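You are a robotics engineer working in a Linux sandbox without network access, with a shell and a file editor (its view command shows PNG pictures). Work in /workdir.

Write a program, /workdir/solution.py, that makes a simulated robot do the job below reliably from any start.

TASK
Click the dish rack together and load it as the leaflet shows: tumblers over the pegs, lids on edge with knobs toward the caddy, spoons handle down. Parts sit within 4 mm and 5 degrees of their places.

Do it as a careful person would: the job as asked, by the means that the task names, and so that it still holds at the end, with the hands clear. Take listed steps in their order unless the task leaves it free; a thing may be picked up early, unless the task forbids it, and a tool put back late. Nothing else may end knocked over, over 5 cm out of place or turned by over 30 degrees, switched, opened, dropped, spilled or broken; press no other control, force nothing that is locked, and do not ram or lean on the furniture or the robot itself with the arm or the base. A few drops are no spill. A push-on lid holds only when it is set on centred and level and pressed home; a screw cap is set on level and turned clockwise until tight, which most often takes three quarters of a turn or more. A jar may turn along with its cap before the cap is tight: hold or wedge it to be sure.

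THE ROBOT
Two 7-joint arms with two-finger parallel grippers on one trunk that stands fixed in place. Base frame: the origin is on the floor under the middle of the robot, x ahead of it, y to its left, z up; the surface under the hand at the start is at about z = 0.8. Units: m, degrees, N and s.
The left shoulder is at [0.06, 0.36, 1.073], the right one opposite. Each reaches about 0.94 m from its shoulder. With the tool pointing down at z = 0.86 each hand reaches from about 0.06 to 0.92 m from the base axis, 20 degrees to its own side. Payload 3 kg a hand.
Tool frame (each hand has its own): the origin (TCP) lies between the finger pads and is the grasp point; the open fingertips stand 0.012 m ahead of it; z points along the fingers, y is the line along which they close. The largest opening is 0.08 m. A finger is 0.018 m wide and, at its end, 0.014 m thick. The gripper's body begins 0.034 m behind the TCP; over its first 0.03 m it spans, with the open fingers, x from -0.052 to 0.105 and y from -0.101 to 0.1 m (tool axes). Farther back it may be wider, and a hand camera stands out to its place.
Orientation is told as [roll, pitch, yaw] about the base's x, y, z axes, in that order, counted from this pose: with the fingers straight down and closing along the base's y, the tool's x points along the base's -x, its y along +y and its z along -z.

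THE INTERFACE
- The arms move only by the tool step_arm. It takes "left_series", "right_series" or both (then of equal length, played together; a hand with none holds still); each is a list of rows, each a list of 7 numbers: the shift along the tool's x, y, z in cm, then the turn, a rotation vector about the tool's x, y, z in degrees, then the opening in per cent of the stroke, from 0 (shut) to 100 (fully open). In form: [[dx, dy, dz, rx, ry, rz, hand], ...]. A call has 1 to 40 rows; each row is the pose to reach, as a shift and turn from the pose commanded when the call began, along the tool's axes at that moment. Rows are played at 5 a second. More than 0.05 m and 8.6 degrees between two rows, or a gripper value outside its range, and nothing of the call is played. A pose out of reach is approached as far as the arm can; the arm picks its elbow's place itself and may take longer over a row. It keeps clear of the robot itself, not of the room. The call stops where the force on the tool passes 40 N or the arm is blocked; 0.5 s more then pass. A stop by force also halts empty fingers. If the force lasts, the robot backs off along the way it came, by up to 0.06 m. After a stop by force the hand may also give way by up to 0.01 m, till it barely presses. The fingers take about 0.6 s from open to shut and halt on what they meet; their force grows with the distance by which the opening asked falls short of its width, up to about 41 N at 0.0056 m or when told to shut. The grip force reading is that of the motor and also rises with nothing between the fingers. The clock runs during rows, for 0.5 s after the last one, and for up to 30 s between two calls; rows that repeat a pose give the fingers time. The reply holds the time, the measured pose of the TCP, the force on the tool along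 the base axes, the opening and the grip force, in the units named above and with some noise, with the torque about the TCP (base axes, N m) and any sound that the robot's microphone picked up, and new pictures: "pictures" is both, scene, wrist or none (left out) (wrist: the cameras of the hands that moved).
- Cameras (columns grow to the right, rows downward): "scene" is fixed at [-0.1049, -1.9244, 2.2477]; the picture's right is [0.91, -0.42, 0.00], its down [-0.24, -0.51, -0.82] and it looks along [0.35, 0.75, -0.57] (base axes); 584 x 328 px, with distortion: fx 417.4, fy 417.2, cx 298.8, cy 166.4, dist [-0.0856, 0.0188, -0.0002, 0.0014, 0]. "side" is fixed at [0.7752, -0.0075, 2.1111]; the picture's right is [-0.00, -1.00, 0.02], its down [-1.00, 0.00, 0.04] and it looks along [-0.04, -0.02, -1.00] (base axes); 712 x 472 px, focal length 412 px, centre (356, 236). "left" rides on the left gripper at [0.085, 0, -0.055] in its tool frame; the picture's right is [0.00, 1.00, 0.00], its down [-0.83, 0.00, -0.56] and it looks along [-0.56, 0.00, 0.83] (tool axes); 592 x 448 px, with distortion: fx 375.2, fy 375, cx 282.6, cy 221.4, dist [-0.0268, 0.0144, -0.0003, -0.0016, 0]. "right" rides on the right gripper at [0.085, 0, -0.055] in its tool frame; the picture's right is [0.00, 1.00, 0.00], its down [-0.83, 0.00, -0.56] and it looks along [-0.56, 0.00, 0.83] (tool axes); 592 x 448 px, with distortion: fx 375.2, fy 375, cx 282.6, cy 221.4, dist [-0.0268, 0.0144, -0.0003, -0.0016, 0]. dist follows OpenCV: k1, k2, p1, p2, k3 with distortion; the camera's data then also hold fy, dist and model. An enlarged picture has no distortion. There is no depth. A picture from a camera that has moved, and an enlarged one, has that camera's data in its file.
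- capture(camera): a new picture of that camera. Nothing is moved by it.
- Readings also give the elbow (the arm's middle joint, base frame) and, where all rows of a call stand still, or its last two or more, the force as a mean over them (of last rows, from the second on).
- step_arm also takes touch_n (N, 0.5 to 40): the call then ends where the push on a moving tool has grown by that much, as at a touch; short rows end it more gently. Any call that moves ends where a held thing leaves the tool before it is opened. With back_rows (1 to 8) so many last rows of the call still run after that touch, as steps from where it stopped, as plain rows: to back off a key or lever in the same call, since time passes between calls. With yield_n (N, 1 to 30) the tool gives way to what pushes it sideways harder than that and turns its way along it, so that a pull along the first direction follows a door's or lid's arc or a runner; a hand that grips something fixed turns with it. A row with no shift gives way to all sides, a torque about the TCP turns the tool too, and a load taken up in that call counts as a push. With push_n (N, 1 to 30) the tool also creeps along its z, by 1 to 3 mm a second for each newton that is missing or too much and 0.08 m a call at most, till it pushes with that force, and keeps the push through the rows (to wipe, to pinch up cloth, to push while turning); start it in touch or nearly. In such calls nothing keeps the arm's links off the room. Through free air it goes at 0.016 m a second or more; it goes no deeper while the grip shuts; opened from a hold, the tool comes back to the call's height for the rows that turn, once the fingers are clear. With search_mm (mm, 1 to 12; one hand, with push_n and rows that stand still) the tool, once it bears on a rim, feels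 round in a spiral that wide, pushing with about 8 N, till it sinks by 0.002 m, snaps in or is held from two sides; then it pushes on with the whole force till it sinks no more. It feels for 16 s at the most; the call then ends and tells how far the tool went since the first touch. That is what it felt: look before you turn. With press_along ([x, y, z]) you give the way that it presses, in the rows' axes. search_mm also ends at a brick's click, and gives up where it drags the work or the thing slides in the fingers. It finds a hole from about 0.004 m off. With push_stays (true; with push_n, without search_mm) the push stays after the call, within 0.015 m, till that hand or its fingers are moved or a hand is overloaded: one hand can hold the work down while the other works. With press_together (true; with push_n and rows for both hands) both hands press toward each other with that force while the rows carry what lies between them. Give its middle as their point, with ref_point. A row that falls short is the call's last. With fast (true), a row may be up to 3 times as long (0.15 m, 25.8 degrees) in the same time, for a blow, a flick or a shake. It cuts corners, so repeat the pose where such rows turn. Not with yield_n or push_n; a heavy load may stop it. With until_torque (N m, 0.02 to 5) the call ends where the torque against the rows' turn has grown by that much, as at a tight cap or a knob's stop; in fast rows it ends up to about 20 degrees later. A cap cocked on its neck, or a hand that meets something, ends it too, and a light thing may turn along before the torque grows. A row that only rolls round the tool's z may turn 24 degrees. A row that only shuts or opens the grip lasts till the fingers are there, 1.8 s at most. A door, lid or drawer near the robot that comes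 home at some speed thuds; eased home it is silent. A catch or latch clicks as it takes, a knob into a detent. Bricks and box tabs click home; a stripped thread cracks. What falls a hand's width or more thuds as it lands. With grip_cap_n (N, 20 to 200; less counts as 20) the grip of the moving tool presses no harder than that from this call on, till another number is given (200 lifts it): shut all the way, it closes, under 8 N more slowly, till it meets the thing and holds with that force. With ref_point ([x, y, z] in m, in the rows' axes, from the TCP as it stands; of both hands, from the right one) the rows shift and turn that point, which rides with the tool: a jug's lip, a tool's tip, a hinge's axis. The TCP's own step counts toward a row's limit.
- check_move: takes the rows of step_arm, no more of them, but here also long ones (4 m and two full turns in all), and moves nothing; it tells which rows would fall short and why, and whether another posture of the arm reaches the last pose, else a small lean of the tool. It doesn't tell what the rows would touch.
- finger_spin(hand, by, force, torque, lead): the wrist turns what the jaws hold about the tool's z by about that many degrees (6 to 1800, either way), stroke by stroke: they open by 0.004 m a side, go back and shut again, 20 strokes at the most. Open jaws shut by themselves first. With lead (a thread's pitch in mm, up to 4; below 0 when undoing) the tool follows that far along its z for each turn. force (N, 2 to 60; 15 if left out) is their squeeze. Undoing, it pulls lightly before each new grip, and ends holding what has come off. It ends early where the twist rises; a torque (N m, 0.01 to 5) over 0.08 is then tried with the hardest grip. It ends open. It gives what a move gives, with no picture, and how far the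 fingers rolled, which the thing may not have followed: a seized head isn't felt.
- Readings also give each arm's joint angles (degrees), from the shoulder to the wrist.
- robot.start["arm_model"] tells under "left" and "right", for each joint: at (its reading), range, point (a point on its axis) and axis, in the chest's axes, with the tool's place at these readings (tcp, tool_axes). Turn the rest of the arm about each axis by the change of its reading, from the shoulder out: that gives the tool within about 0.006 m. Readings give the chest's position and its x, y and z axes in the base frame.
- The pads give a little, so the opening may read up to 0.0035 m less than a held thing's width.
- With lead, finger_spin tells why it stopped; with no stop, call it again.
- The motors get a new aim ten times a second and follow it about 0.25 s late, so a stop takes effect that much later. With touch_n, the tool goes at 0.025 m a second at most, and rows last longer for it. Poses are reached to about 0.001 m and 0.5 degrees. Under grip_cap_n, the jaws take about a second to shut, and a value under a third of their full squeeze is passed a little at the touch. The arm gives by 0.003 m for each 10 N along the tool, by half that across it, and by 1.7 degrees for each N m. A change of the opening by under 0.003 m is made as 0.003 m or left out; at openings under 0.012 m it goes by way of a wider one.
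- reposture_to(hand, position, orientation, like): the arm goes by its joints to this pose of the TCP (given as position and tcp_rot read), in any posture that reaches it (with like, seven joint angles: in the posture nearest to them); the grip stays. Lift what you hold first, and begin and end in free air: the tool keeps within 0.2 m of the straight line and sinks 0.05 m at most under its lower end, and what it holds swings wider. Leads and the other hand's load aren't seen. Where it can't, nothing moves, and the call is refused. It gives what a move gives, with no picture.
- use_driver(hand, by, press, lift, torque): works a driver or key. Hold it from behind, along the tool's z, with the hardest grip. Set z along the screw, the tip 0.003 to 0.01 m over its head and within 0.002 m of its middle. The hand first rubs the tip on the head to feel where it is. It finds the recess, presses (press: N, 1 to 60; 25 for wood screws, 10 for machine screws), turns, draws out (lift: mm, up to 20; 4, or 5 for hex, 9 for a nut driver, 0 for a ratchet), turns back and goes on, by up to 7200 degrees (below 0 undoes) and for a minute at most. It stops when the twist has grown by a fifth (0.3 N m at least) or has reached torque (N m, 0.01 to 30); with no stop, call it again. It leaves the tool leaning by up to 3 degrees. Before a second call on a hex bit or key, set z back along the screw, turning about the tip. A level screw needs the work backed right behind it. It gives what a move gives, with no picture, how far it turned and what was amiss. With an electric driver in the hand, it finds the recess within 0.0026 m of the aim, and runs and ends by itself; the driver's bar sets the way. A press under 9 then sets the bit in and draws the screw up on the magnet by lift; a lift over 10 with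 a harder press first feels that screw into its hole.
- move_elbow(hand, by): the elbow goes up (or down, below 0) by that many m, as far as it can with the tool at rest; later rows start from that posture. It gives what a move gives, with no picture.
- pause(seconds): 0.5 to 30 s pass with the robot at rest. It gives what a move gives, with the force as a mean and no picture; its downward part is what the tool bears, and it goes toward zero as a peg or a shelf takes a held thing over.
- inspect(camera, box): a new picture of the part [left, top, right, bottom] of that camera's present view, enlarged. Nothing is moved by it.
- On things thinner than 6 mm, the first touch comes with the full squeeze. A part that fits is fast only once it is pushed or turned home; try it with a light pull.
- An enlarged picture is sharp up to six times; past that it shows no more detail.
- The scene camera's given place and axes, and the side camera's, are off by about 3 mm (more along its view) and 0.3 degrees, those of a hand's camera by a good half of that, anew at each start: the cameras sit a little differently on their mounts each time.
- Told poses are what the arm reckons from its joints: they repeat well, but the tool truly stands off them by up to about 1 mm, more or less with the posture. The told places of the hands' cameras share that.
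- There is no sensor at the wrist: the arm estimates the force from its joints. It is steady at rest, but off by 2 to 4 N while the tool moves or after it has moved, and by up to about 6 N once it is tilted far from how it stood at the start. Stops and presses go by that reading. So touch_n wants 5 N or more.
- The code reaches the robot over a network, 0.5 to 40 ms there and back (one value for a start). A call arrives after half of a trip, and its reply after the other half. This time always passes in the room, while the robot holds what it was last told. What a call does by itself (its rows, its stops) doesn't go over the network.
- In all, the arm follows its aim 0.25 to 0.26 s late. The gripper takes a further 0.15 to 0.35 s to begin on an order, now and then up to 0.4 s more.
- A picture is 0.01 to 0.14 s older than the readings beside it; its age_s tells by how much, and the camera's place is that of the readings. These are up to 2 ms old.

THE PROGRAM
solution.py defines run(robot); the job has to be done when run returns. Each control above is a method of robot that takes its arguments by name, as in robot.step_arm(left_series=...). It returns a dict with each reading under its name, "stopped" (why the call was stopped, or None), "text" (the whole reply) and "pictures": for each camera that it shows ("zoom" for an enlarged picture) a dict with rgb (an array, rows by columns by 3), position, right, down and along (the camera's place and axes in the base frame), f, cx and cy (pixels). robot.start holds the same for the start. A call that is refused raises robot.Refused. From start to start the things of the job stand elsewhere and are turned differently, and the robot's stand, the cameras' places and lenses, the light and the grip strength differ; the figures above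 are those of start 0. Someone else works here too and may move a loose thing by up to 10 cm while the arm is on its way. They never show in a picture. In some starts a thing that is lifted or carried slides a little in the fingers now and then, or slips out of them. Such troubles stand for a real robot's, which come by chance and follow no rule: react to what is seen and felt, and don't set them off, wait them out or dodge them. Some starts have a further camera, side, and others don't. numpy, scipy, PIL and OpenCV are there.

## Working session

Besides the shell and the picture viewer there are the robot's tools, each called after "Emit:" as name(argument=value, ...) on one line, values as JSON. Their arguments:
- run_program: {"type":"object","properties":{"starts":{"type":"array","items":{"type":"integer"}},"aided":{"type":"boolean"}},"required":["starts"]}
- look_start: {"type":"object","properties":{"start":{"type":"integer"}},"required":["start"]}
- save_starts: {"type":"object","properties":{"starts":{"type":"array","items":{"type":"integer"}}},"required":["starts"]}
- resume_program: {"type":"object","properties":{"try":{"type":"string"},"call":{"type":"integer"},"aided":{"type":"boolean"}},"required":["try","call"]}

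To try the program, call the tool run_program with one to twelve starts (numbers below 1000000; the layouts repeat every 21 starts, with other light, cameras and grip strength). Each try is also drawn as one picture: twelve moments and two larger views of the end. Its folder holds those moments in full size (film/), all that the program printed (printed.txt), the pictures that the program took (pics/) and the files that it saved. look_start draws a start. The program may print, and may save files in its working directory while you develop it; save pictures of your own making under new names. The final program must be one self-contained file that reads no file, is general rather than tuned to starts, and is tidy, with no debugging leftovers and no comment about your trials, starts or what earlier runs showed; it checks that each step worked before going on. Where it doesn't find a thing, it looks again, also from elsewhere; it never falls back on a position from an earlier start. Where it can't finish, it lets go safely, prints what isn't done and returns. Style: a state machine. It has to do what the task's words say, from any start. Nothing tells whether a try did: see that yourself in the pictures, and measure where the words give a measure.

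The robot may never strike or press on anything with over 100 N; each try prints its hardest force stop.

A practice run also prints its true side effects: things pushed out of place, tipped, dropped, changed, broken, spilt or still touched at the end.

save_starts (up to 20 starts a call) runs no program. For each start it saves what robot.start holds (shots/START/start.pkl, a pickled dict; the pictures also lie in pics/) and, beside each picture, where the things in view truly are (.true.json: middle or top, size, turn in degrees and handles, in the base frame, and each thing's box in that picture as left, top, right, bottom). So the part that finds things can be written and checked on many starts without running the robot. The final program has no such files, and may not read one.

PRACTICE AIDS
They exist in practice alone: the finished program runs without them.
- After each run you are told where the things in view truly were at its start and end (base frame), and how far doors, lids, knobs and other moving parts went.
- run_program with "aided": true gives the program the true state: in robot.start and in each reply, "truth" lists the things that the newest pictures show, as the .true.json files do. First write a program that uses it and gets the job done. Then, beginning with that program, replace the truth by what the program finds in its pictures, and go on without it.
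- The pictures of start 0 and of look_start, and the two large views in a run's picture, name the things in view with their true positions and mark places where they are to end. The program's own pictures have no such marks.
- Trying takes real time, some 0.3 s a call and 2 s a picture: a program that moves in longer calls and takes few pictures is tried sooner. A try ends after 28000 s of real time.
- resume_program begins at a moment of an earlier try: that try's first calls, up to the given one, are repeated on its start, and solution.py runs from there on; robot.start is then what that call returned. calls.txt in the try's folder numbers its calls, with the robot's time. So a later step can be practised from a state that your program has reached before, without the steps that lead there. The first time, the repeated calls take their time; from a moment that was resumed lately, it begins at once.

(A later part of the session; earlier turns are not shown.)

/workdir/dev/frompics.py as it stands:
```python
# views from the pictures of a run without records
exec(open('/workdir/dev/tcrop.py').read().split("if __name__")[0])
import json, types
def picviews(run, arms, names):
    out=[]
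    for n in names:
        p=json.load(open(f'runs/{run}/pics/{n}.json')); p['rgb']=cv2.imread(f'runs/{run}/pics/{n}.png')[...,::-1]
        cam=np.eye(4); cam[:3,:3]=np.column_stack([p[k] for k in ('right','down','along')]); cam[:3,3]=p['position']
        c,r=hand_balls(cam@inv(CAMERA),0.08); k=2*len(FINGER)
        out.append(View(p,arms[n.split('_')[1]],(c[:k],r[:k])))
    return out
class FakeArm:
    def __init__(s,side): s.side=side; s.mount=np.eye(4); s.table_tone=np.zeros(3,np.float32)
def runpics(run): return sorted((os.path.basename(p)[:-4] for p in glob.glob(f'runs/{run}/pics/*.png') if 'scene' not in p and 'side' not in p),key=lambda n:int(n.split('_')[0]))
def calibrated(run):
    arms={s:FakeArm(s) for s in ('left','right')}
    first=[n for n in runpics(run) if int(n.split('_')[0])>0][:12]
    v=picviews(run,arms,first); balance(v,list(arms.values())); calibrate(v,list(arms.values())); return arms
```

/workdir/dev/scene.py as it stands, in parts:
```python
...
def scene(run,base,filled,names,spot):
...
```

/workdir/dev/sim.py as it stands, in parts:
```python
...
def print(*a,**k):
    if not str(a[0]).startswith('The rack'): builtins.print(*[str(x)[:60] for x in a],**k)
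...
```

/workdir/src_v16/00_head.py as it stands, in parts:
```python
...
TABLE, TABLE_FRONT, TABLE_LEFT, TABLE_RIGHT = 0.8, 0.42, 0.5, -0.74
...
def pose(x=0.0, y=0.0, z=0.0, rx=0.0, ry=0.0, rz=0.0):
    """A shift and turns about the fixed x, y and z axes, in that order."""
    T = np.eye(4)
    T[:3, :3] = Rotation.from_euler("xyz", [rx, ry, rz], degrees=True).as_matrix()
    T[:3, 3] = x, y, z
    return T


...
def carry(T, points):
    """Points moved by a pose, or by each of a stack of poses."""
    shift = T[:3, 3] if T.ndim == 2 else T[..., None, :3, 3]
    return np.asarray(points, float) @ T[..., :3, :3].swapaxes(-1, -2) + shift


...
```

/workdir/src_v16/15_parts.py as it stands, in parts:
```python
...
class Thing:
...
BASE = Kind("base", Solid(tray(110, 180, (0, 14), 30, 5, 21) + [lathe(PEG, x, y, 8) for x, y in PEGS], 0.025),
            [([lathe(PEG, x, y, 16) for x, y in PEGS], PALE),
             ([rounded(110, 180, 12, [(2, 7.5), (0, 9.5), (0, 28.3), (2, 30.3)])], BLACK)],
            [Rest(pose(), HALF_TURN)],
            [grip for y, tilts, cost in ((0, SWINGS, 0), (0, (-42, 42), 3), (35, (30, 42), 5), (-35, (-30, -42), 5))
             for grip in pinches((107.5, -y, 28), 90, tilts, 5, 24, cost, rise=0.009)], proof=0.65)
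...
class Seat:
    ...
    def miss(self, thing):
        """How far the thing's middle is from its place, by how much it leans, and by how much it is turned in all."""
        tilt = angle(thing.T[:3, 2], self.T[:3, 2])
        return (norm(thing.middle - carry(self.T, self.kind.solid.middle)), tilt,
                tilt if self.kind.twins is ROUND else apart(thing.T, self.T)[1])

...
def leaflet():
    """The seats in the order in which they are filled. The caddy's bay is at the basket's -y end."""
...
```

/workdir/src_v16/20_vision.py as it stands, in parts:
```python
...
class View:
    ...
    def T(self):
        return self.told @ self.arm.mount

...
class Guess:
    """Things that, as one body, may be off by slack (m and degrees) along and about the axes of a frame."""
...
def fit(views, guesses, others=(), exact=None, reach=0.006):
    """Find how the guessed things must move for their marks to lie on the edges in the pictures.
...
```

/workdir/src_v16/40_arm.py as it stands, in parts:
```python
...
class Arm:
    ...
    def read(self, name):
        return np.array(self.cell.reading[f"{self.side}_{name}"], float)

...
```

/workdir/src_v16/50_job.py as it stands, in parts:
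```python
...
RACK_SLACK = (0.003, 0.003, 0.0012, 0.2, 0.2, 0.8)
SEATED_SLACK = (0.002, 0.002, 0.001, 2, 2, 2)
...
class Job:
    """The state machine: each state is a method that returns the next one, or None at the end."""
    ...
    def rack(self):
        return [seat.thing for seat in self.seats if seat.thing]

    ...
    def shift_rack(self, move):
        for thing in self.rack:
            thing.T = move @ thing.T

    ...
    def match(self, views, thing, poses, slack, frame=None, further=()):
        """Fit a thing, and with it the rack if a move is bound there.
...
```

```bash
cd /workdir && cat src/15_parts.py
```

```text
# ---------------------------------------------------------------- the parts

@dataclass(frozen=True)
class Stuff:
    """A material: its ranges of the three tones, and the mix of red, green and blue that falls across its edge."""
    ranges: tuple
    edge: tuple = None

    def likeness(self, tones):
        low, high = np.array(self.ranges, np.float32).T
        return np.clip(0.5 + np.minimum(tones - low, high - tones) / (0.35, 0.14, 0.14), 0, 1).min(-1)


PALE = Stuff(((-0.2, 9), (0.18, 0.75), (-9, 0.3)), (0, 0, 1))
BLACK = Stuff(((-9, -0.65), (0.1, 0.8), (-9, 0.3)), (-0.33, -0.33, -0.33))
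STEEL = Stuff(((-0.55, 9), (0.15, 0.75), (-9, 0.3)))
RED = Stuff(((-9, 9), (-9, 0), (0.55, 9)), (1, -1, 0))
BLUE = Stuff(((-9, 9), (0.75, 9), (-9, 0)), (-1, 0, 1))
MIRROR = Stuff(())


@dataclass
class Grip:
    """A tool pose in the thing's frame, the width it closes on, the opening to come with, and a handicap.

    An edge that lies too low to be taken squarely is taken by one of the grip's scoops: the jaws shut on it aslant,
    and as the hand goes on by the scoop's heave, the thing swings up about its far side into the square grip.
    """
    T: np.ndarray
    width: float
    opening: float
    cost: float = 0.0
    scoops: list = ()
    heave: tuple = (0.0, 0.0, 0.0)


@dataclass(eq=False)
class Rest:
    """A way to lie on the table: the pose over a point of it and the turns to look for.

    A fall may have marks and a proof of its own; if it has no turns, it is looked for in any pose.
    """
    T: np.ndarray
    yaws: tuple = ()
    marks: list = ()
    proof: float = 0.65


@dataclass(eq=False)
class Kind:
    """A type of thing.

    Marks are its visible pieces by stuff, and the screen is what of itself may hide them. It is first looked for in
    its rests and, once dropped, as it looks in its falls. Its grips bring it to its seat; spare grips only serve to
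    pass it to the other hand. Unless steady, it stands only in a holder. Turned about its z by any of twins it is the
    same. Proof is the share of its contour that the pictures must bear out. It sinks into its seat by depth; the empty
    hand waits hover away from it. If it has a core, only that tells two of them apart, as the rest may nest. Its
    comb, if any, is rows of points that lie by turns in a mouth and on a rib.
    """
    name: str
    solid: Solid
    marks: list = ()
    rests: list = ()
    grips: list = ()
    twins: tuple = (0, 180)
    proof: float = 0.5
    depth: float = 0.0
    hover: float = 0.1
    screen: Solid = None
    falls: list = (Rest(pose()),)
    spares: list = ()
    steady: bool = True
    core: Solid = None
    comb: np.ndarray = None

    @property
    def lift(self):
        return max(self.depth + 0.035, 0.05)

    def distinct(self, poses):
        """The poses but those in which it lies much as in an earlier one."""
        kept, corners = [], self.solid.skin[::5]
        for T in poses:
            if not kept or norm(carry(self.alike(kept), corners) - carry(T, corners), axis=2).max(1).min() > 0.02:
                kept.append(T)
        return kept

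    def alike(self, places):
        """The poses, for each of these, in which it fills the same room."""
        return (np.array(places)[:, None] @ np.array([pose(rz=turn) for turn in self.twins])).reshape(-1, 4, 4)


@dataclass(eq=False)
class Thing:
    kind: Kind
    T: np.ndarray

    @property
    def middle(self):
        return carry(self.T, self.kind.solid.middle)

    @property
    def foot(self):
        return np.r_[self.middle[:2], carry(self.T, self.kind.solid.corners)[:, 2].min()]

    @property
    def fallen(self):
        """Whether it lies otherwise than in one of its rests on the table."""
        upright = any(angle(self.T[2, :3], rest.T[2, :3]) < 8 for rest in self.kind.rests)
        return not upright or self.foot[2] > TABLE + 0.011

    @property
    def screens(self):
        return [Thing(Kind("screen", self.kind.screen), self.T)] if self.kind.screen else []

    def hides(self, eye, points):
        T = inv(self.T)
        return self.kind.solid.hides(carry(T, eye), carry(T, points))

    def touches(self, other, within):
        return other.kind.solid.distance(carry(inv(other.T) @ self.T, self.kind.solid.skin), within).min() < within

    def doubles(self, other):
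        """Whether it would stand inside the other, or fill much the same room as another of its kind."""
        solid, T = other.kind.solid, inv(other.T) @ self.T
        if other.kind is not self.kind:
            return solid.distance(carry(T, [self.kind.solid.middle]), 0.01)[0] < -0.004
        solid = self.kind.core or solid
        boxed = np.abs(carry(T, solid.skin) - solid.middle) < (solid.high - solid.low) / 2 + 0.004
        return boxed.all(1).mean() > 0.2


def pinches(point, azimuth, tilts, width, opening, cost=0.0, rise=0.0):
    """Grips at a point in mm that close across the azimuth and lean along it, with the camera on either side."""
    return [Grip(raised(tool(np.array(point) / 1000, azimuth, tilt, flipped), rise * abs(math.sin(math.radians(tilt)))),
                 width / 1000, opening / 1000, cost + (tilt / 50) ** 2) for tilt in tilts for flipped in (False, True)]


def edge_grips(pieces, edges, across, thickness, bite, cost=2.0):
    """Grips over a thin edge, for pairs of a point on it and the way in; the fingers reach past it by bite (mm)."""
    grips, width = [], thickness / 1000
    for (point, inward), side in itertools.product(edges, (-1, 1)):
        T = pose(*np.divide(point, 1000))
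        T[:3, 2], T[:3, 0] = unit(inward), unit(np.cross(across, inward)) * side
        T[:3, 1] = np.cross(T[:3, 2], T[:3, 0])
        square, corners = T @ pose(z=bite / 1000 - FINGERTIP), carry(inv(T), np.vstack(pieces))
        grips.append(Grip(square, width, width + 0.016, cost, []))
        for skew in (-65, -55, -42, -25, 25, 42, 55, 65):
            low, turn = np.sign(skew) * side, pose(rx=-skew * side)
            gape = bite / 1000 * math.tan(math.radians(abs(skew))) + width / math.cos(math.radians(skew))
            catch = T @ pose(y=low * width / 2) @ turn @ pose(0, -low * gape / 2, bite / 1000 - FINGERTIP)
            pivot = T @ pose(*corners[np.argmax(low * corners @ turn[1, :3])])
            heave = (pivot @ turn @ inv(pivot) @ square - catch)[:3, 3]
            if gape < 0.071:
                grips[-1].scoops.append(Grip(catch, gape, gape + 0.009, cost + (skew / 30) ** 2, (), heave))
    return grips


def handle_grips(side, width, holds, opening=30):
    """Grips across a spoon's handle from one of its sides, for triples of stand-off, height (mm) and tilt."""
    return [Grip(pose(rz=side) @ pose(0, y / 1000, z / 1000, rx=90 - tilt) @ pose(rz=turn), width / 1000,
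                 opening / 1000, (92 - z) / 50 + (30 - opening) / 4) for turn in (-90, 90) for y, z, tilt in holds]


def tray(x, y, floor, top, side, end):
    """A floor and four walls, of which side and end are the thicknesses."""
    walls = ([(sorted((s * x, s * (x - side))), y) for s in (-1, 1)]
             + [(x, sorted((s * y, s * (y - end)))) for s in (-1, 1)])
    return [block(x, y, floor)] + [block(*wall, (floor[0], top), min(side, end) / 4) for wall in walls]


def rounded(x, y, radius, profile):
    """A box with rounded corners from (inset, height) pairs in mm."""
    return np.vstack([lathe([(radius - inset, z) for inset, z in profile], sx * (x - radius), sy * (y - radius), 16)
                      for sx in (-1, 1) for sy in (-1, 1)])


def lid(name, radius):
    def shape(sides):
        dome = [(radius - 2, 0), (radius, 2), (radius, 3.8), (0.85 * radius, 6), (0.7 * radius, 8),
                (0.4 * radius, 11.6), (10, 13.5)]
        return [lathe(profile, sides=sides) for profile in (dome, [(10.7, 13.5), (8.6, 17.4)], [(8.6, 17.4), (8.6, 22)],
                                                            [(8.6, 21), (13.1, 24.7), (13.1, 36.2), (10, 38)])]

    grips = [Grip(tool((-0.004, 0, 0.029), 0, tilt), 0.026, 0.046, ((tilt - 34) / 10) ** 2)
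             for tilt in (26, 30, 33, 35)]
    return Kind(name, Solid(shape(16)), [(shape(48), STEEL), (shape(32)[1:], BLACK)], [Rest(pose(), (0,))], grips,
                ROUND, proof=0.65, depth=0.036, screen=Solid([lathe([(radius - 4, 1), (radius - 4, 2.5)])]),
                falls=[Rest(pose(), (), [(shape(48), STEEL), (shape(32)[1:], Stuff((), BLACK.edge))])],
                spares=edge_grips(shape(16), [((radius, 0, 2.5), (-1, 0, 0.06))], (0.06, 0, 1), 5, 14))


ROUND = tuple(range(0, 360, 15))
HALF_TURN, FULL_TURN = tuple(range(0, 180, 3)), tuple(range(0, 360, 4))
SQUARE = (0.005, 5.0, 8.0)
PEGS = [(x, y) for x in (48, -48) for y in (100, 0, -100)]
PEG = [(19.2, 14), (12.3, 53.6), (8.3, 58.8)]
PANEL_EDGE = [(80, -18), (80, 0), (100, 0), (100, 12), (96, 18), (88, 31), (85, 39), (84, 46), (84, 64), (85, 71),
              (88, 79), (96, 92), (100, 98), (100, 110), (60, 110), (60, 121), (57, 124)]
PANEL_HOLDS = [((x, 0, z), (dx, 0, dz)) for x, z, dx, dz in (
    (45, 124, 0, -1), (45, 124, -1, -2), (45, 124, 1, -2), (0, -18, 0, 1), (60, -18, 0, 1),
    (60, -18, -1, 2), (60, -18, 1, 2), (84, 55, -1, 0), (85, 60, -2, -1), (85, 50, -2, 1), (96, 108, -1, -1),
    (98, 102, -2, -1), (88, 110, -1, -3), (96, 2, -1, 1), (98, 8, -2, 1))]
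CADDY_HOLDS = [((x, 0, z), (dx, 0, dz)) for x, z, dx, dz in (
    (0, 0, 0, 1), (60, 0, 0, 1), (60, 85, 0, -1), (102.5, 42, -1, 0), (96, 78, -1, -1), (96, 7, -1, 1))]
LID_SLOTS = (146, 76, 6, -64)
HOOP = [(24, 19), (27.5, 60.5), (29.5, 64.4), (33.3, 67.1), (43.5, 67.1), (47.4, 64.2), (48.9, 60.6), (54.1, 19)]
HOOPS = [rod for y in LID_SLOTS for side in (-1, 1) for foot, flare in ((8.2, 0), (-6, -7.5))
         for rod in wire([(side * x, y + foot + flare * (z - 19) / 48, z) for x, z in HOOP], 2.4)]
CUP = [(28.8, 0), (22, 78), (20, 80)]
CUP_MOUTH, CUP_FOOT = [(28.8, 0), (28.7, 1)], [(22.2, 76.5), (22.1, 77.7), (19.5, 80)]
CRATE = block(102.5, 18.5, (0, 85))
BOWL = carry(pose(0, 0.001, 0.1355, rx=90), lathe([(22.5, -0.5), (22.5, 1), (12, 5)]) * (15.5 / 22.5, 1, 1))
WEDGE = np.array([(x, y, z) for x, z in ((-8, 0), (117, 310), (217, 0)) for y in (-500, 8)]) / 1000
SWINGS = (-30, -15, 0, 15, 30)

BASE = Kind("base", Solid(tray(110, 180, (0, 14), 30, 5, 21) + [lathe(PEG, x, y, 8) for x, y in PEGS], 0.025),
            [([lathe(PEG, x, y, 16) for x, y in PEGS], PALE),
             ([rounded(110, 180, 12, [(2, 7.5), (0, 9.5), (0, 28.3), (2, 30.3)])], BLACK)],
            [Rest(pose(), HALF_TURN)],
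            [grip for y, tilts, cost in ((0, SWINGS, 0), (0, (-42, 42), 3), (35, (30, 42), 5), (-35, (-30, -42), 5))
             for grip in pinches((107.5, -y, 28), 90, tilts, 5, 24, cost, rise=0.009)], proof=0.65)
PANEL = Kind("panel", Solid(slabs(PANEL_EDGE, 5), 0.02), [(slabs(PANEL_EDGE, 4.5), PALE)],
             [Rest(pose(z=0.024), HALF_TURN)], pinches((0, 0, 114), 0, SWINGS, 10, 34)
             + edge_grips(slabs(PANEL_EDGE, 5), [((0, 0, 124), (0, 0, -1))], (0, 1, 0), 10, 16),
             depth=0.018, falls=[Rest(pose(0, 0.053, 0.005, rx=90))],
             spares=[grip for bite, cost in ((16, 2), (10, 8))
                     for grip in edge_grips(slabs(PANEL_EDGE, 5), PANEL_HOLDS, (0, 1, 0), 10, bite, cost)],
             steady=False)
HOLDER = Kind("panel holder", Solid([block(90, 55, (0, 21))]))
BASKET = Kind("basket", Solid(tray(110, 180, (0, 19), 75, 7, 6) + [block(105, (-135, -131), (19, 69))]
                              + [block(sorted((s * 22, s * 56)), (y - 16, y + 11), (19, 70))
                                 for s in (-1, 1) for y in LID_SLOTS], 0.025),
              [(HOOPS, PALE),
               ([rounded(109.7, 179.7, 10, [(2, z), (0, z + 2), (0, z + 6), (2, z + 8)]) for z in (14, 67)]
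                + [rounded(108, 178, 10, [(0, 16), (0, 70)]), block(67, (162, 177), (0, 14)),
                   block(67, (-177, -162), (0, 14))], BLACK)],
              [Rest(pose(), HALF_TURN), Rest(pose(rz=180), HALF_TURN)],
              [grip for x in (-107, 107) for y in (0, -35, 35)
               for grip in pinches((x, y, 60), 90, SWINGS, 5, 30, cost=abs(y) / 10, rise=0.008)], (0,),
              proof=0.72, depth=0.016, screen=Solid(tray(103, 173, (0, 1), 72, 1, 1)[1:]))
TUMBLER = Kind("tumbler", Solid(hollow(CUP, 2.5)), [([lathe(CUP)], MIRROR), ([lathe(CUP_FOOT)], STEEL)],
               [Rest(pose(), (0,))],
               pinches((0, 0, 67), 0, (0, 12, 24, 36), 46, 74) + pinches((0, 0, 64), 0, (50, 64), 47, 74, cost=2),
               ROUND, depth=0.045, screen=Solid([lathe([(27, 1), (20.5, 76)], sides=12)]),
               falls=[Rest(pose(-0.04, 0, 0.0287, ry=95), (),
                           [([lathe(CUP)], STEEL), ([lathe(CUP_MOUTH)], MIRROR), ([lathe(CUP_FOOT)], MIRROR)], 0.42),
                      Rest(pose(z=0.014), (0,), proof=0.55)],
               spares=[replace(grip, cost=2) for z, tilts in ((28, (65, 90, 115)), (14, (140, 160, 180)))
                       for grip in pinches((0, 0, z), 0, tilts, 57.6 - 0.175 * z, 74)]
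               + edge_grips([lathe(CUP)], [((27.5, 0, 0), (-0.087, 0, 1))], (1, 0, 0.087), 2.5, 16, cost=10))
LARGE_LID, SMALL_LID = lid("large lid", 75), lid("small lid", 60)
CADDY = Kind("caddy", Solid([block(102.5, sorted((s * 13, s * 18.5)), (0, 85)) for s in (-1, 1)]
                            + [block((max(x - 7, -102.5), min(x + 7, 102.5)), 13, (0, 85))
                               for x in range(-100, 101, 40)], 0.015),
             [([CRATE], PALE)], [Rest(pose(), HALF_TURN)],
             pinches((20, 0, 82), 90, (-12, 0, 12), 14, 22) + pinches((60, 0, 82), 90, (-12, 0, 12), 14, 22, cost=0.3)
             + pinches((0, 0, 74), 0, SWINGS, 37, 62) + pinches((-60, 0, 76), 0, (30, 45), 37, 56, cost=3),
             proof=0.8, depth=0.056, screen=Solid([block(102, 18, (0.5, 84.5))]),
             falls=[Rest(pose(0, 0.042, 0.0185, rx=90))],
             comb=np.array([[(x, y, 85) for x in range(-80, 81, 20)] for y in (0, -8, 8)]) / 1000,
             spares=edge_grips([CRATE], [((x, 15.75, 85), (0, 0, -1)) for x in range(-80, 81, 40)], (0, 1, 0), 5.5, 13)
             + edge_grips([CRATE], CADDY_HOLDS, (0, 1, 0), 37, 18))
SPOON = Kind("spoon", Solid([block(6.5, 5, (0, 92)), block(3, 2, (92, 113)), block(15.5, 4, (113, 158), 3)], 0.01),
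             [([block(6.4, 4.7, (0, 92), 1.9)], RED), ([BOWL], STEEL)], [Rest(pose(0, 0.079, 0.005, rx=90), FULL_TURN)],
             handle_grips(0, 12, ((9, 92, 0), (9, 50, 0), (12, 50, 30), (12, 25, 30), (12, 70, -30)))
             + handle_grips(0, 12, ((9, 94, 0), (9, 95, -6)), opening=18),
             (0,), depth=0.08, hover=0.055, falls=[Rest(pose(0, 0.079, 0.005, rx=90), proof=0.55)],
             spares=[grip for side, width in ((90, 9), (180, 12), (270, 9))
                     for grip in handle_grips(side, width, ((9, 20, 0), (11, 30, 30), (11, 15, 30), (12, 25, 50)))],
             core=Solid([block(5, 3, (0, 92))], 0.004))
MAT = Kind("mat", Solid([block(260, 190, (0, 4))], 0.05))
STAND = Kind("leaflet on its stand", Solid([WEDGE], 0.05), [([WEDGE], STEEL)])
UNSEEN = Kind("unseen things", Solid([block((380, 1200), (-900, 640), (0, 160)),
                                      block((950, 1200), (-900, -100), (0, 320))], 0.3))


@dataclass(eq=False)
class Seat:
    """A place in the leaflet: a pose on the thing in another seat.

    Counted from it, entries are the poses that the hand may aim for and leans those that a thing may settle in.
    Play is by how much a thing may miss it and still count as in it; a panel is in once it has clicked.
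    """
    name: str
    kind: Kind
    carrier: "Seat" = None
    offset: np.ndarray = None
    entries: list = ()
    play: tuple = (0.0035, 4.0, 4.0)
    leans: tuple = (pose(),)
    thing: Thing = None
    attempts: int = 0
    touch_ups: int = 0
    clicked: bool = False

    @property
    def T(self):
        return self.carrier.thing.T @ self.offset

    @property
    def roomy(self):
        return len(self.leans) > 1

    @property
    def askew(self):
        """Whether a thing stands in it, but not squarely."""
        return bool(self.roomy and self.thing) and np.greater(self.miss(self.thing), SQUARE).any()

    def miss(self, thing):
        """How far the thing's middle is from its place, by how much it leans, and by how much it is turned in all."""
        tilt = angle(thing.T[:3, 2], self.T[:3, 2])
        return (norm(thing.middle - carry(self.T, self.kind.solid.middle)), tilt,
                tilt if self.kind.twins is ROUND else apart(thing.T, self.T)[1])

    def handicap(self, T):
        """A thing that may go in under any turn is best set as the leaflet draws it."""
        return apart(T, self.T)[1] / 3 if len(self.entries) > 1 else 0.0

    def takes(self, thing):
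        return self.clicked if self.kind is PANEL else np.less(self.miss(thing), self.play).all()


def lid_seat(number, basket):
    """A lid stands on two rails. It is set down with its foot well forward, so that it settles nearly upright."""
    kind, height = (LARGE_LID, 0.0985) if number < 3 else (SMALL_LID, 0.0813)
    foot = height - 0.031
    entry = pose(0, -foot - 0.001, 0.003, rx=-2) @ pose(y=foot)
    leans = [pose(0, -foot, ahead, rx=turn) @ pose(y=foot) for ahead, turn in ((0, 3), (-0.005, 10), (0.001, -7))]
    leans += [pose(side, 0.006) @ leans[0] for side in (-0.038, 0.038)]
    return Seat(f"lid {number}", kind, basket, pose(0, LID_SLOTS[number - 1] / 1000, height, rx=90), [entry],
                (0.014, 15, 15), leans)


def spoon_seat(number, caddy):
    """A spoon stands loosely in its compartment: it may lean any way, and its bowl may face sideways."""
    leans = [pose(rx=rx, ry=ry) @ pose(rz=turn) for turn in (0, 90)
             for rx, ry in ((0, 0), (6, 0), (-6, 0), (0, 5), (0, -5), (7, 6), (7, -6), (-7, 6), (-7, -6))]
    entries = [pose(z=z, rz=turn) for z, turns in ((0.001, (0, -2, -4)), (0.003, (-10, -20)), (0.014, (-21, -34)))
               for turn in turns]
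    return Seat(f"spoon {number}", SPOON, caddy, pose(0.12 - 0.04 * number, 0, 0.005, rz=180), entries,
                (0.018, 20, 180), leans)


def leaflet():
    """The seats in the order in which they are filled. The caddy's bay is at the basket's -y end."""
    home = [pose(z=-0.003)]
    base = Seat("base", BASE)
    basket = Seat("basket", BASKET, base, pose(z=0.142), home)
    caddy = Seat("caddy", CADDY, basket, pose(0, -0.155, 0.019), home)
    return [base,
            *(Seat(f"end panel {n}", PANEL, base, pose(0, y, 0.032), home) for n, y in enumerate((0.168, -0.168), 1)),
            *(Seat(f"tumbler {n}", TUMBLER, base, pose(x / 1000, y / 1000, 0.014), home)
              for n, (x, y) in enumerate(PEGS, 1)),
            basket, *(lid_seat(n, basket) for n in range(1, 5)),
            caddy, *(spoon_seat(n, caddy) for n in range(1, 6))]
```

```bash
cd /workdir && ls runs/068_start392/pics/*.png | sed 's/.*\///' | sort -n | tr '\n' ' '; echo; tail -5 runs/068_start392/calls.txt | cut -c1-300; cat dev/pics3.py; cat dev/t447.py; cat dev/wrap.py
```

```text
000_left.png 000_right.png 000_scene.png 000_side.png 006_left.png 009_left.png 011_left.png 014_left.png 016_left.png 018_left.png 023_right.png 026_right.png 028_right.png 030_right.png 033_right.png 035_right.png 040_right.png 042_right.png 049_right.png 056_right.png 060_left.png 062_left.png 071_left.png 072_right.png 074_left.png 075_right.png 093_left.png 094_right.png 097_right.png 100_right.png 110_right.png 111_left.png 113_right.png 114_left.png 131_right.png 132_left.png 136_right.png 138_right.png 149_right.png 150_left.png 152_right.png 153_left.png 160_right.png 161_left.png 166_right.png 168_right.png 178_right.png 179_left.png 181_right.png 182_left.png 189_right.png 190_left.png 194_right.png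 196_right.png 205_right.png 206_left.png 208_right.png 209_left.png 216_right.png 217_left.png 221_right.png 223_right.png 233_right.png 234_left.png 237_right.png 238_left.png 244_right.png 245_left.png 250_right.png 252_right.png 260_right.png 261_left.png 264_right.png 265_left.png 271_right.png 272_left.png 276_right.png 279_right.png 290_right.png 291_left.png 293_right.png 294_left.png 301_right.png 302_left.png 306_left.png 308_left.png 317_left.png 318_right.png 320_left.png 321_right.png 327_left.png 328_right.png 332_right.png 334_right.png 343_right.png 344_left.png 346_right.png 347_left.png 354_right.png 355_left.png 359_right.png 361_right.png 371_right.png 372_left.png 374_right.png 375_left.png 381_right.png 382_left.png 387_right.png 389_right.png 399_right.png 400_left.png 402_right.png 403_left.png 410_right.png 411_left.png 415_right.png 417_right.png 427_right.png 428_left.png 430_right.png 431_left.png 437_right.png 438_left.png 441_right.png 443_right.png 453_right.png 454_left.png 456_right.png 457_left.png 463_right.png 464_left.png 470_left.png 472_left.png 476_right.png 478_right.png 482_right.png 484_right.png 494_right.png 495_left.png 497_right.png 498_left.png 504_right.png 505_left.png 510_left.png 513_left.png 517_right.png 519_right.png 523_right.png 525_right.png 534_right.png 535_left.png 538_right.png 539_left.png 545_right.png 546_left.png 551_left.png 553_left.png 557_right.png 559_right.png 564_left.png 566_left.png 572_left.png 578_left.png 583_right.png 585_right.png 595_right.png 596_left.png 598_right.png 599_left.png 605_right.png 606_left.png 610_right.png 613_right.png 626_left.png 628_left.png 630_left.png 632_left.png 634_left.png 636_left.png 638_left.png 643_right.png 645_right.png 648_right.png 650_right.png 652_right.png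 654_right.png 656_right.png 658_right.png 662_right.png 664_right.png 675_right.png 676_left.png 678_right.png 679_left.png 686_right.png 687_left.png 693_right.png 695_right.png 705_right.png 706_left.png 708_right.png 709_left.png 716_right.png 717_left.png 723_right.png 725_right.png 735_right.png 736_left.png 738_right.png 739_left.png 745_right.png 746_left.png 752_right.png 754_right.png 768_right.png 769_left.png 771_right.png 772_left.png 778_right.png 779_left.png 783_right.png 785_right.png 795_right.png 796_left.png 798_right.png 799_left.png 805_right.png 806_left.png 813_right.png 815_right.png 826_left.png 828_left.png 830_left.png 832_left.png 834_left.png 836_left.png 838_left.png 840_left.png 844_right.png 846_right.png 849_right.png 851_right.png 854_right.png 856_right.png 859_right.png 861_right.png 866_right.png 868_right.png 881_right.png 882_left.png 884_right.png 885_left.png 891_right.png 892_left.png 898_left.png 900_left.png 904_right.png 906_right.png 
845 1309.7 s reposture_to
846 1309.7 s capture
847 1312.4 s reposture_to
848 1322.7 s reposture_to
849 1323.4 s reposture_to
import sys, cv2, numpy as np
run=sys.argv[1]; ims=[]
for n in sys.argv[2:]:
    im=cv2.imread(f'/workdir/runs/{run}/pics/{n}.png'); cv2.putText(im,n,(5,20),0,0.6,(0,255,255),2); ims.append(im)
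while len(ims)%3: ims.append(np.zeros_like(ims[0]))
cv2.imwrite('/workdir/v/c.png',np.vstack([np.hstack(ims[k:k+3]) for k in range(0,len(ims),3)]))
exec(open('/workdir/dev/scene.py').read())
run='066_start372'; arms=calibrated(run)
rv=picviews(run,arms,['759_left','761_left','765_right','767_right'])
seats=leaflet(); seats[0].thing=Thing(BASE,pose(0.760,-0.139,TABLE,rz=-4))
for s in seats[1:]: s.thing=Thing(s.kind,s.T)
job=Job.__new__(Job); job.seats=seats; job.move=None; job.cell=types.SimpleNamespace(things=job.rack)
m=fit(rv,[Guess([seats[9].thing],RACK_SLACK)],job.cell.things,rv[0])[0]; job.shift_rack(m.move)
def show(views,ss):
    for s in ss:
        th=s.thing
        try: job.match(views,th,[s.T,*(s.T@l for l in s.leans)],SEATED_SLACK)
        except Trouble as e: print('  ',s.name,e); continue
        D=inv(s.T)@th.T
        print('  ',s.name,np.round(s.miss(th),4),R1(carry(D,th.kind.solid.middle)-th.kind.solid.middle),np.round(Rotation.from_matrix(D[:3,:3]).as_rotvec(degrees=True),1))
show(rv,[s for s in seats if s.roomy])
pickle.dump([s.thing.T for s in seats],open('/tmp/s372.pkl','wb'))
for k,names in enumerate((['631_right','632_left'],['661_right','662_left'],['693_right','694_left'],['721_right','722_left'],['752_right','753_left'])):
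    print(names); job.cell.things=job.rack[:16+k]; show(picviews(run,arms,names),seats[15:min(17,16+k)])


# ================= development wrapper (not part of the final program)
import os as _os, pickle as _pickle, time as _time, zlib as _zlib, traceback as _tb
RESUME = THINGS = EXP = None
_os.makedirs('rec', exist_ok=True)
_log = open('log.txt', 'w')
def LOG(*a): _log.write(' '.join(str(x) for x in a) + '\n'); _log.flush()
def R1(v, k=1000): return '[' + ' '.join('%.1f' % (x * k) for x in v) + ']'
KINDS = {k.name: k for k in list(globals().values()) if isinstance(k, Kind)}
KINDS['mat with the leaflet behind it'] = MAT
class Spy:
    def __init__(s, robot): s._r = robot; s.start = robot.start; s.Refused = robot.Refused; s.n = 0; s.truth = []; s.t = 0
    def __getattr__(s, name):
        def f(**kw):
            try: l = getattr(s._r, name)(**kw)
            except s.Refused as e:
                LOG('  REFUSED', name, str(e)[:300]); raise
            s.n += 1; s.t = l.get('time_s', s.t)
            if 'truth' in l and l.get('pictures'): s.truth = l['truth']
            h = kw.get('hand') or ('left' if 'left_series' in kw else 'right' if 'right_series' in kw else None)
            if h:
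                extra = [x[:200] for x in l['text'].split('\n') if not x.startswith(('left_', 'right_', 'chest', 'time_s', 'pictures', 'left joints', 'right joints', 'stops so far', 'truth'))]
                LOG(f"  #{s.n} t={l['time_s']} {h[0]} {name[:4]} p={l[h+'_position']} r={l[h+'_tcp_rot']} F={l[h+'_force']} w={l[h+'_grip_width']}", *extra)
                if any('heard' in x and 'snap' not in x for x in extra): print(f'  #{s.n}', *[x[:40] for x in extra])
            return l
        return f
_look = Arm.look
def look(self):
    v = _look(self); v.n = self.cell.robot.n; v.truth = self.cell.robot.truth; v.tool = self.T; return v
Arm.look = look
def pack(v):
    d = dict(v.__dict__); d['arm'] = v.arm.side; d['tone'] = v.arm.table_tone; d['mount'] = v.arm.mount
    d['robot_depth'] = _zlib.compress(v.robot_depth.astype(np.float16).tobytes()); d['rgb'] = cv2.imencode('.png', v.rgb)[1]; return d
_fit, _seen, TAG = fit, set(), ['']
def fit(views, guesses, others=(), exact=None, **kw):
    out = _fit(views, guesses, others, exact, **kw)
    if TAG[0] != 'survey':
        if views[0].n not in _seen:
            _seen.add(views[0].n)
            _pickle.dump(dict(views=[pack(v) for v in views], guesses=[([(t.kind.name, t.T) for t in g.things], g.slack, g.frame) for g in guesses],
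                              others=[(t.kind.name, t.T) for t in others if all(t not in g.things for g in guesses)], exact=exact is not None),
                         open(f'rec/{views[0].n:04d}_{TAG[0]}_{guesses[0].things[0].kind.name.split()[-1]}.pkl', 'wb'))
        txt = []
        for g, m in zip(guesses, out):
            d = untwist(inv(g.frame) @ m.move @ g.frame); txt.append(f'{g.things[0].kind.name} {R1(d[:3])} {R1(d[3:], 57.3)} s={m.support:.2f} n={int(100*m.weakest)}')
        LOG(f'    fit@{views[0].n}', TAG[0], ' | '.join(txt))
    return out
_Scan = Scan
class Scan(_Scan):
    def __init__(s, views, *a, **k):
        _pickle.dump(dict(views=[pack(v) for v in views], guesses=[], others=[(t.kind.name, t.T) for t in a[0]], exact=False), open(f'rec/{views[0].n:04d}_survey.pkl', 'wb'))
        _Scan.__init__(s, views, *a, **k)
class DevJob(Job):
    def note(s, *a): print(*a); LOG(*a)
    def save(s):
        c = s.cell
        _pickle.dump(dict(things=[(t.kind.name, t.T) for t in c.things], seats=[c.things.index(x.thing) if x.thing else None for x in s.seats],
                          arms=[(a.mount, a.table_tone, a.opening) for a in c.arms], start={k: v for k, v in s.start0.items() if k != 'pictures'}),
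                     open(f'rec/state{c.robot.n:04d}.pkl', 'wb'))
for _name in [n for n, f in vars(Job).items() if callable(f) and n in 'survey choose approach grasp carry hand_over set_down align insert release check recover review finish'.split()]:
    def _wrap(name):
        def state(s):
            TAG[0] = name; LOG('STATE', name, s.seat.name if s.seat else '')
            if name == 'choose': s.save()
            t = _time.time()
            seat = s.seat
            try: nxt = getattr(Job, name)(s)
            except Trouble as e: LOG('TROUBLE', e); print(f'#{s.cell.robot.n}', s.seat.name if s.seat else '', end=' '); raise
            if name == 'survey': s.note('survey', s.surveys, 'missing', [k.name for k in SEARCH_ORDER if sum(t.kind is k for t in s.cell.things) < sum(x.kind is k for x in s.seats)]); LOG(*[f'{t.kind.name}{R1(t.middle)}{heading(t.T):.0f}' for t in s.cell.things])
            if name in ('choose', 'review') and s.move and nxt == s.approach:
                m = s.move; s.head = f"#{s.cell.robot.n} {s.seat.name}{' HAND' if m.onward else ' PARK' if s.parks else ''} {m.arm.side[0]}{[g is m.grip for g in [*m.thing.kind.grips, *m.thing.kind.spares]].index(True)}/{m.cost:.0f}{' scoop%.0f' % apart(m.take.grip.T, m.grip.T)[1] if m.take.heave.any() else ''}"; (s.note if m.thing.fallen else LOG)(s.head, R1(m.thing.middle), R1(m.end[:3, 3]))
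            if name == 'check':
                th = s.move.thing
                if seat.carrier and not s.parks:
                    d = carry(inv(seat.carrier.thing.T), th.middle) - carry(seat.offset, th.kind.solid.middle)
                    (LOG if seat.thing else s.note)(s.head, R1(d), '%.1f' % seat.miss(th)[1], '' if seat.thing else 'REJECTED')
                else: LOG(s.head, R1(th.middle[:2]), '%.0f' % heading(th.T))
            if name == 'insert' and nxt == s.align: s.note(f'#{s.cell.robot.n} jam', seat.name)
            return nxt
        state.__name__ = name
        return state
    setattr(DevJob, _name, _wrap(_name))
def run(robot):
    spy = Spy(robot); t0 = _time.time(); cv2.setNumThreads(1)
    try:
        import ctypes
            for name in ('openblas_set_num_threads', 'openblas_set_num_threads64_', 'scipy_openblas_set_num_threads', 'scipy_openblas_set_num_threads64_'):
                if hasattr(ctypes.CDLL(lib), name): getattr(ctypes.CDLL(lib), name)(1); LOG('one thread', lib, _os.environ.get('OMP_NUM_THREADS'))
    except Exception as e: LOG('threads', e)
    if RESUME:
        d = _pickle.load(open(RESUME, 'rb')); spy.start = d['start']; spy.n = int(RESUME[-8:-4])
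    job = DevJob(spy); job.start0 = spy.start
    if RESUME:
        c = job.cell; c.reading = robot.start; c.things = [Thing(KINDS[k], T) for k, T in d['things']]
        for x, k in zip(job.seats, d['seats']): x.thing = None if k is None else c.things[k]
        if not job.find(STAND): c.things.append(Thing(STAND, job.find(MAT)[0].T @ pose(0.29, 0.34)))
        for a, v in zip(c.arms, d['arms']): a.mount, a.table_tone, a.opening = v
        job.surveys = 1; first = job.survey
        def once(): del job.survey; return job.choose
        job.survey = once
    if THINGS:
        rack = [(x, x.thing) for x in job.seats if x.thing]; hold = job.find(HOLDER)
        c.things = [Thing(KINDS[k], T) for k, T in _pickle.load(open(THINGS, 'rb'))]
        for x, old in rack: x.thing = min(job.find(old.kind), key=lambda t: norm(t.middle - old.middle))
    (EXP or DevJob.run)(job)
    print('calls', spy.n, 'sim', spy.t, 'real %.0f' % (_time.time() - t0))
```

View /workdir/runs/068_start392/film.png

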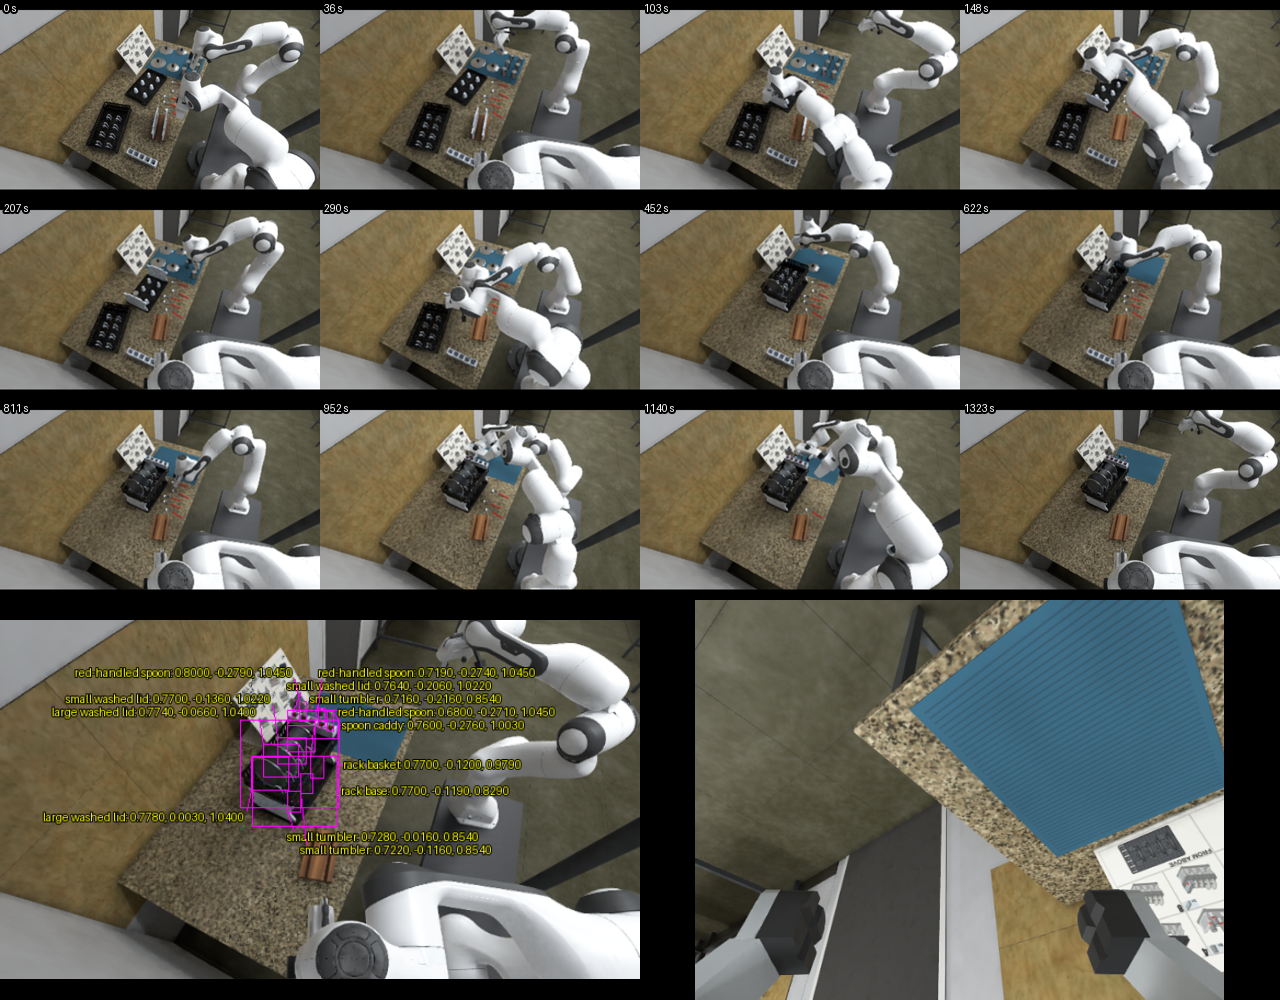

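```bash
cd /workdir && cat dev/scene.py | head -60; cat > dev/t450.py <<'EOF'
exec(open('/workdir/dev/scene.py').read())
run='068_start392'; arms=calibrated(run)
seats=leaflet(); seats[0].thing=Thing(BASE,pose(0.770,-0.119,TABLE,rz=-4))
for s in seats[1:]: s.thing=Thing(s.kind,s.T)
job=Job.__new__(Job); job.seats=seats; job.move=None; job.cell=types.SimpleNamespace(things=job.rack)
def show(views,ss):
    for s in ss:
        th=s.thing
        try: job.match(views,th,[s.T,*(s.T@l for l in s.leans)],SEATED_SLACK)
        except Trouble as e: print('  ',s.name,e); continue
        D=inv(s.T)@th.T
        print('  ',s.name,np.round(s.miss(th),4),R1(carry(D,th.kind.solid.middle)-th.kind.solid.middle),'axis',np.round(np.degrees(D[:2,2]),1))
for n,names in ((14,['437_right','438_left']),(14,['463_right','464_left']),(14,['470_left','472_left','476_right','478_right']),(14,['504_right','505_left']),(14,['510_left','513_left','517_right','519_right']),(14,['545_right','546_left']),(14,['551_left','553_left','557_right','559_right']),(20,['898_left','900_left','904_right','906_right'])):
    job.cell.things=job.rack[:n]
    rv=picviews(run,arms,names)
    m=fit(rv,[Guess([seats[9].thing],RACK_SLACK)],job.cell.things,rv[0])[0]; job.shift_rack(m.move)
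    print(names); show(rv,[s for s in seats[:n] if s.roomy])
EOF
python dev/t450.py; python dev/pics3.py 068_start392 437_right 438_left 463_right 470_left 476_right 478_right
```

```text
# rebuild a job from the pictures of a run without records: job=scene(run, base xy yaw, filled seats, last n pictures)
exec(open('/workdir/dev/frompics.py').read())
import resource
def peak(): return resource.getrusage(resource.RUSAGE_SELF).ru_maxrss//1024
def first_things(run,arms):
    path=f'/tmp/first_{run}.pkl'
    if not os.path.exists(path):
        sc=Scan(picviews(run,arms,[n for n in runpics(run) if int(n.split('_')[0])>0][:12])); sc.find_furnishings()
        for kind in SEARCH_ORDER: sc.find(kind,sum(s.kind is kind for s in leaflet()))
        p=[t.T for t in sc.known if t.kind is PANEL]
        sc.known.append(Thing(HOLDER, pose(*sum(p)[:2, 3] / 2, TABLE, rz=heading(p[0]))))
        pickle.dump([(t.kind.name,t.T) for t in sc.known],open(path,'wb'))
    return [Thing(KINDS[k],T) for k,T in pickle.load(open(path,'rb'))]
def scene(run,base,filled,names,spot):
    arms=calibrated(run); first=first_things(run,arms)
    start=pickle.load(open('shots/%d/start.pkl'%(int(run.split('start')[1])%21),'rb'))
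    job=Job(types.SimpleNamespace(start=start,Refused=KeyError)); seats=job.seats
    seats[0].thing=Thing(BASE,pose(base[0],base[1],TABLE,rz=base[2]))
    for s in seats[1:filled]: s.thing=Thing(s.kind,s.T)
    job.cell.things=job.rack+[t for t in first if t.kind in (MAT,STAND,HOLDER)]
    views=picviews(run,arms,names); job.tour=lambda: views; job.surveys=1; job.in_doubt=True; job.last_seen=np.array(spot)
    print('before',peak(),'MB'); t=time.time(); job.survey(); print('survey %.0fs'%(time.time()-t),peak(),'MB')
    print(*[f'{x.kind.name}{R1(x.middle)}{heading(x.T):.0f}{" z"+R1(x.T[:3,2],1) if x.fallen else ""};' for x in job.cell.things if x not in job.rack],*['MISSING '+k.name for k in SEARCH_ORDER if job.missing(k)])
    return job,views
['437_right', '438_left']
   lid 1 [0.004 1.633 1.633] [0.8 -0.8 4.0] axis [ 0.4 -1.6]
   lid 2 [0.002 1.155 1.155] [0.1 -0.2 1.5] axis [ 0.1 -1.1]
   lid 3 [0.001 2.518 2.518] [0.4 -0.5 1.3] axis [ 0.1 -2.5]
   lid 4 [0.004 4.226 4.226] [0.5 -2.2 2.8] axis [ 0.2 -4.2]
['463_right', '464_left']
   lid 1 [0.005 1.192 1.192] [1.4 -0.7 4.8] axis [-0.4 -1.1]
   lid 2 [0.002 1.082 1.082] [-0.0 -0.2 1.6] axis [-0.  -1.1]
   lid 3 [0.002 2.8   2.8  ] [-0.3 -0.2 1.7] axis [ 0.2 -2.8]
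   lid 4 [0.003 1.665 1.665] [-1.5 0.3 2.5] axis [-0.6 -1.6]
['470_left', '472_left', '476_right', '478_right']
   lid 1 [0.003 1.215 1.215] [-1.0 -1.4 2.5] axis [-0.1 -1.2]
   lid 2 [0.002 0.93  0.93 ] [-0.9 -1.3 1.9] axis [-0.5 -0.8]
   lid 3 [0.002 2.379 2.379] [-0.5 -0.7 1.5] axis [ 0.  -2.4]
   lid 4 [0.003 5.822 5.822] [-1.4 -1.7 2.2] axis [-0.8 -5.8]
['504_right', '505_left']
   lid 1 [0.004 1.141 1.141] [0.6 -0.9 4.2] axis [-0.3 -1.1]
   lid 2 [0.002 0.709 0.709] [-0.3 -0.2 1.7] axis [-0.  -0.7]
   lid 3 [0.002 2.67  2.67 ] [-0.7 -0.2 1.9] axis [ 0.3 -2.7]
   lid 4 [0.002 1.394 1.394] [-1.4 -0.0 2.0] axis [-0.9 -1.1]
['510_left', '513_left', '517_right', '519_right']
   lid 1 [0.003 1.268 1.268] [-0.9 -1.7 2.4] axis [-0.1 -1.3]
   lid 2 [0.002 0.79  0.79 ] [-0.9 -1.1 1.9] axis [-0.4 -0.7]
   lid 3 [0.002 2.429 2.429] [-0.6 -0.4 1.4] axis [ 0.1 -2.4]
   lid 4 [0.003 4.884 4.884] [-1.5 -1.2 2.1] axis [-0.3 -4.9]
['545_right', '546_left']
   lid 1 [0.004 1.212 1.212] [0.6 -0.9 4.2] axis [-0.5 -1.1]
   lid 2 [0.002 0.713 0.713] [-0.3 -0.2 1.5] axis [-0.1 -0.7]
   lid 3 [0.002 2.727 2.727] [-0.3 -0.2 1.6] axis [ 0.2 -2.7]
   lid 4 [0.002 5.032 5.032] [-0.6 -1.3 1.9] axis [-1.9 -4.6]
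['551_left', '553_left', '557_right', '559_right']
   lid 1 [0.003 1.132 1.132] [-0.9 -1.2 2.4] axis [-0.1 -1.1]
   lid 2 [0.002 0.775 0.775] [-0.7 -0.9 1.9] axis [-0.4 -0.7]
   lid 3 [0.001 2.446 2.446] [-0.4 -0.5 1.3] axis [-0.  -2.4]
   lid 4 [0.003 5.619 5.619] [-1.6 -1.5 1.2] axis [-1.6 -5.4]
['898_left', '900_left', '904_right', '906_right']
   lid 1 [0.003 1.297 1.297] [-1.4 -1.5 2.4] axis [-0.2 -1.3]
   lid 2 [0.002 0.895 0.895] [-1.1 -0.9 1.8] axis [-0.4 -0.8]
   lid 3 [0.002 2.613 2.613] [-0.7 -1.0 1.3] axis [ 0.  -2.6]
   lid 4 [0.003 5.468 5.468] [-1.6 -1.7 1.2] axis [-1.4 -5.3]
   spoon 1 [0.002 0.903 0.936] [1.4 -0.9 -0.5] axis [-0.8 -0.3]
   spoon 2 [0.002 1.067 1.447] [2.2 0.4 -0.7] axis [-1.  -0.4]
   spoon 3 [0.002 0.75  0.753] [1.3 -0.9 -0.4] axis [-0.7 -0.3]
   spoon 4 [0.003 0.502 0.627] [2.7 -0.1 -1.1] axis [-0.4 -0.3]
   spoon 5 [0.002 0.255 0.39 ] [2.1 -0.8 -0.6] axis [-0.1 -0.2]
```

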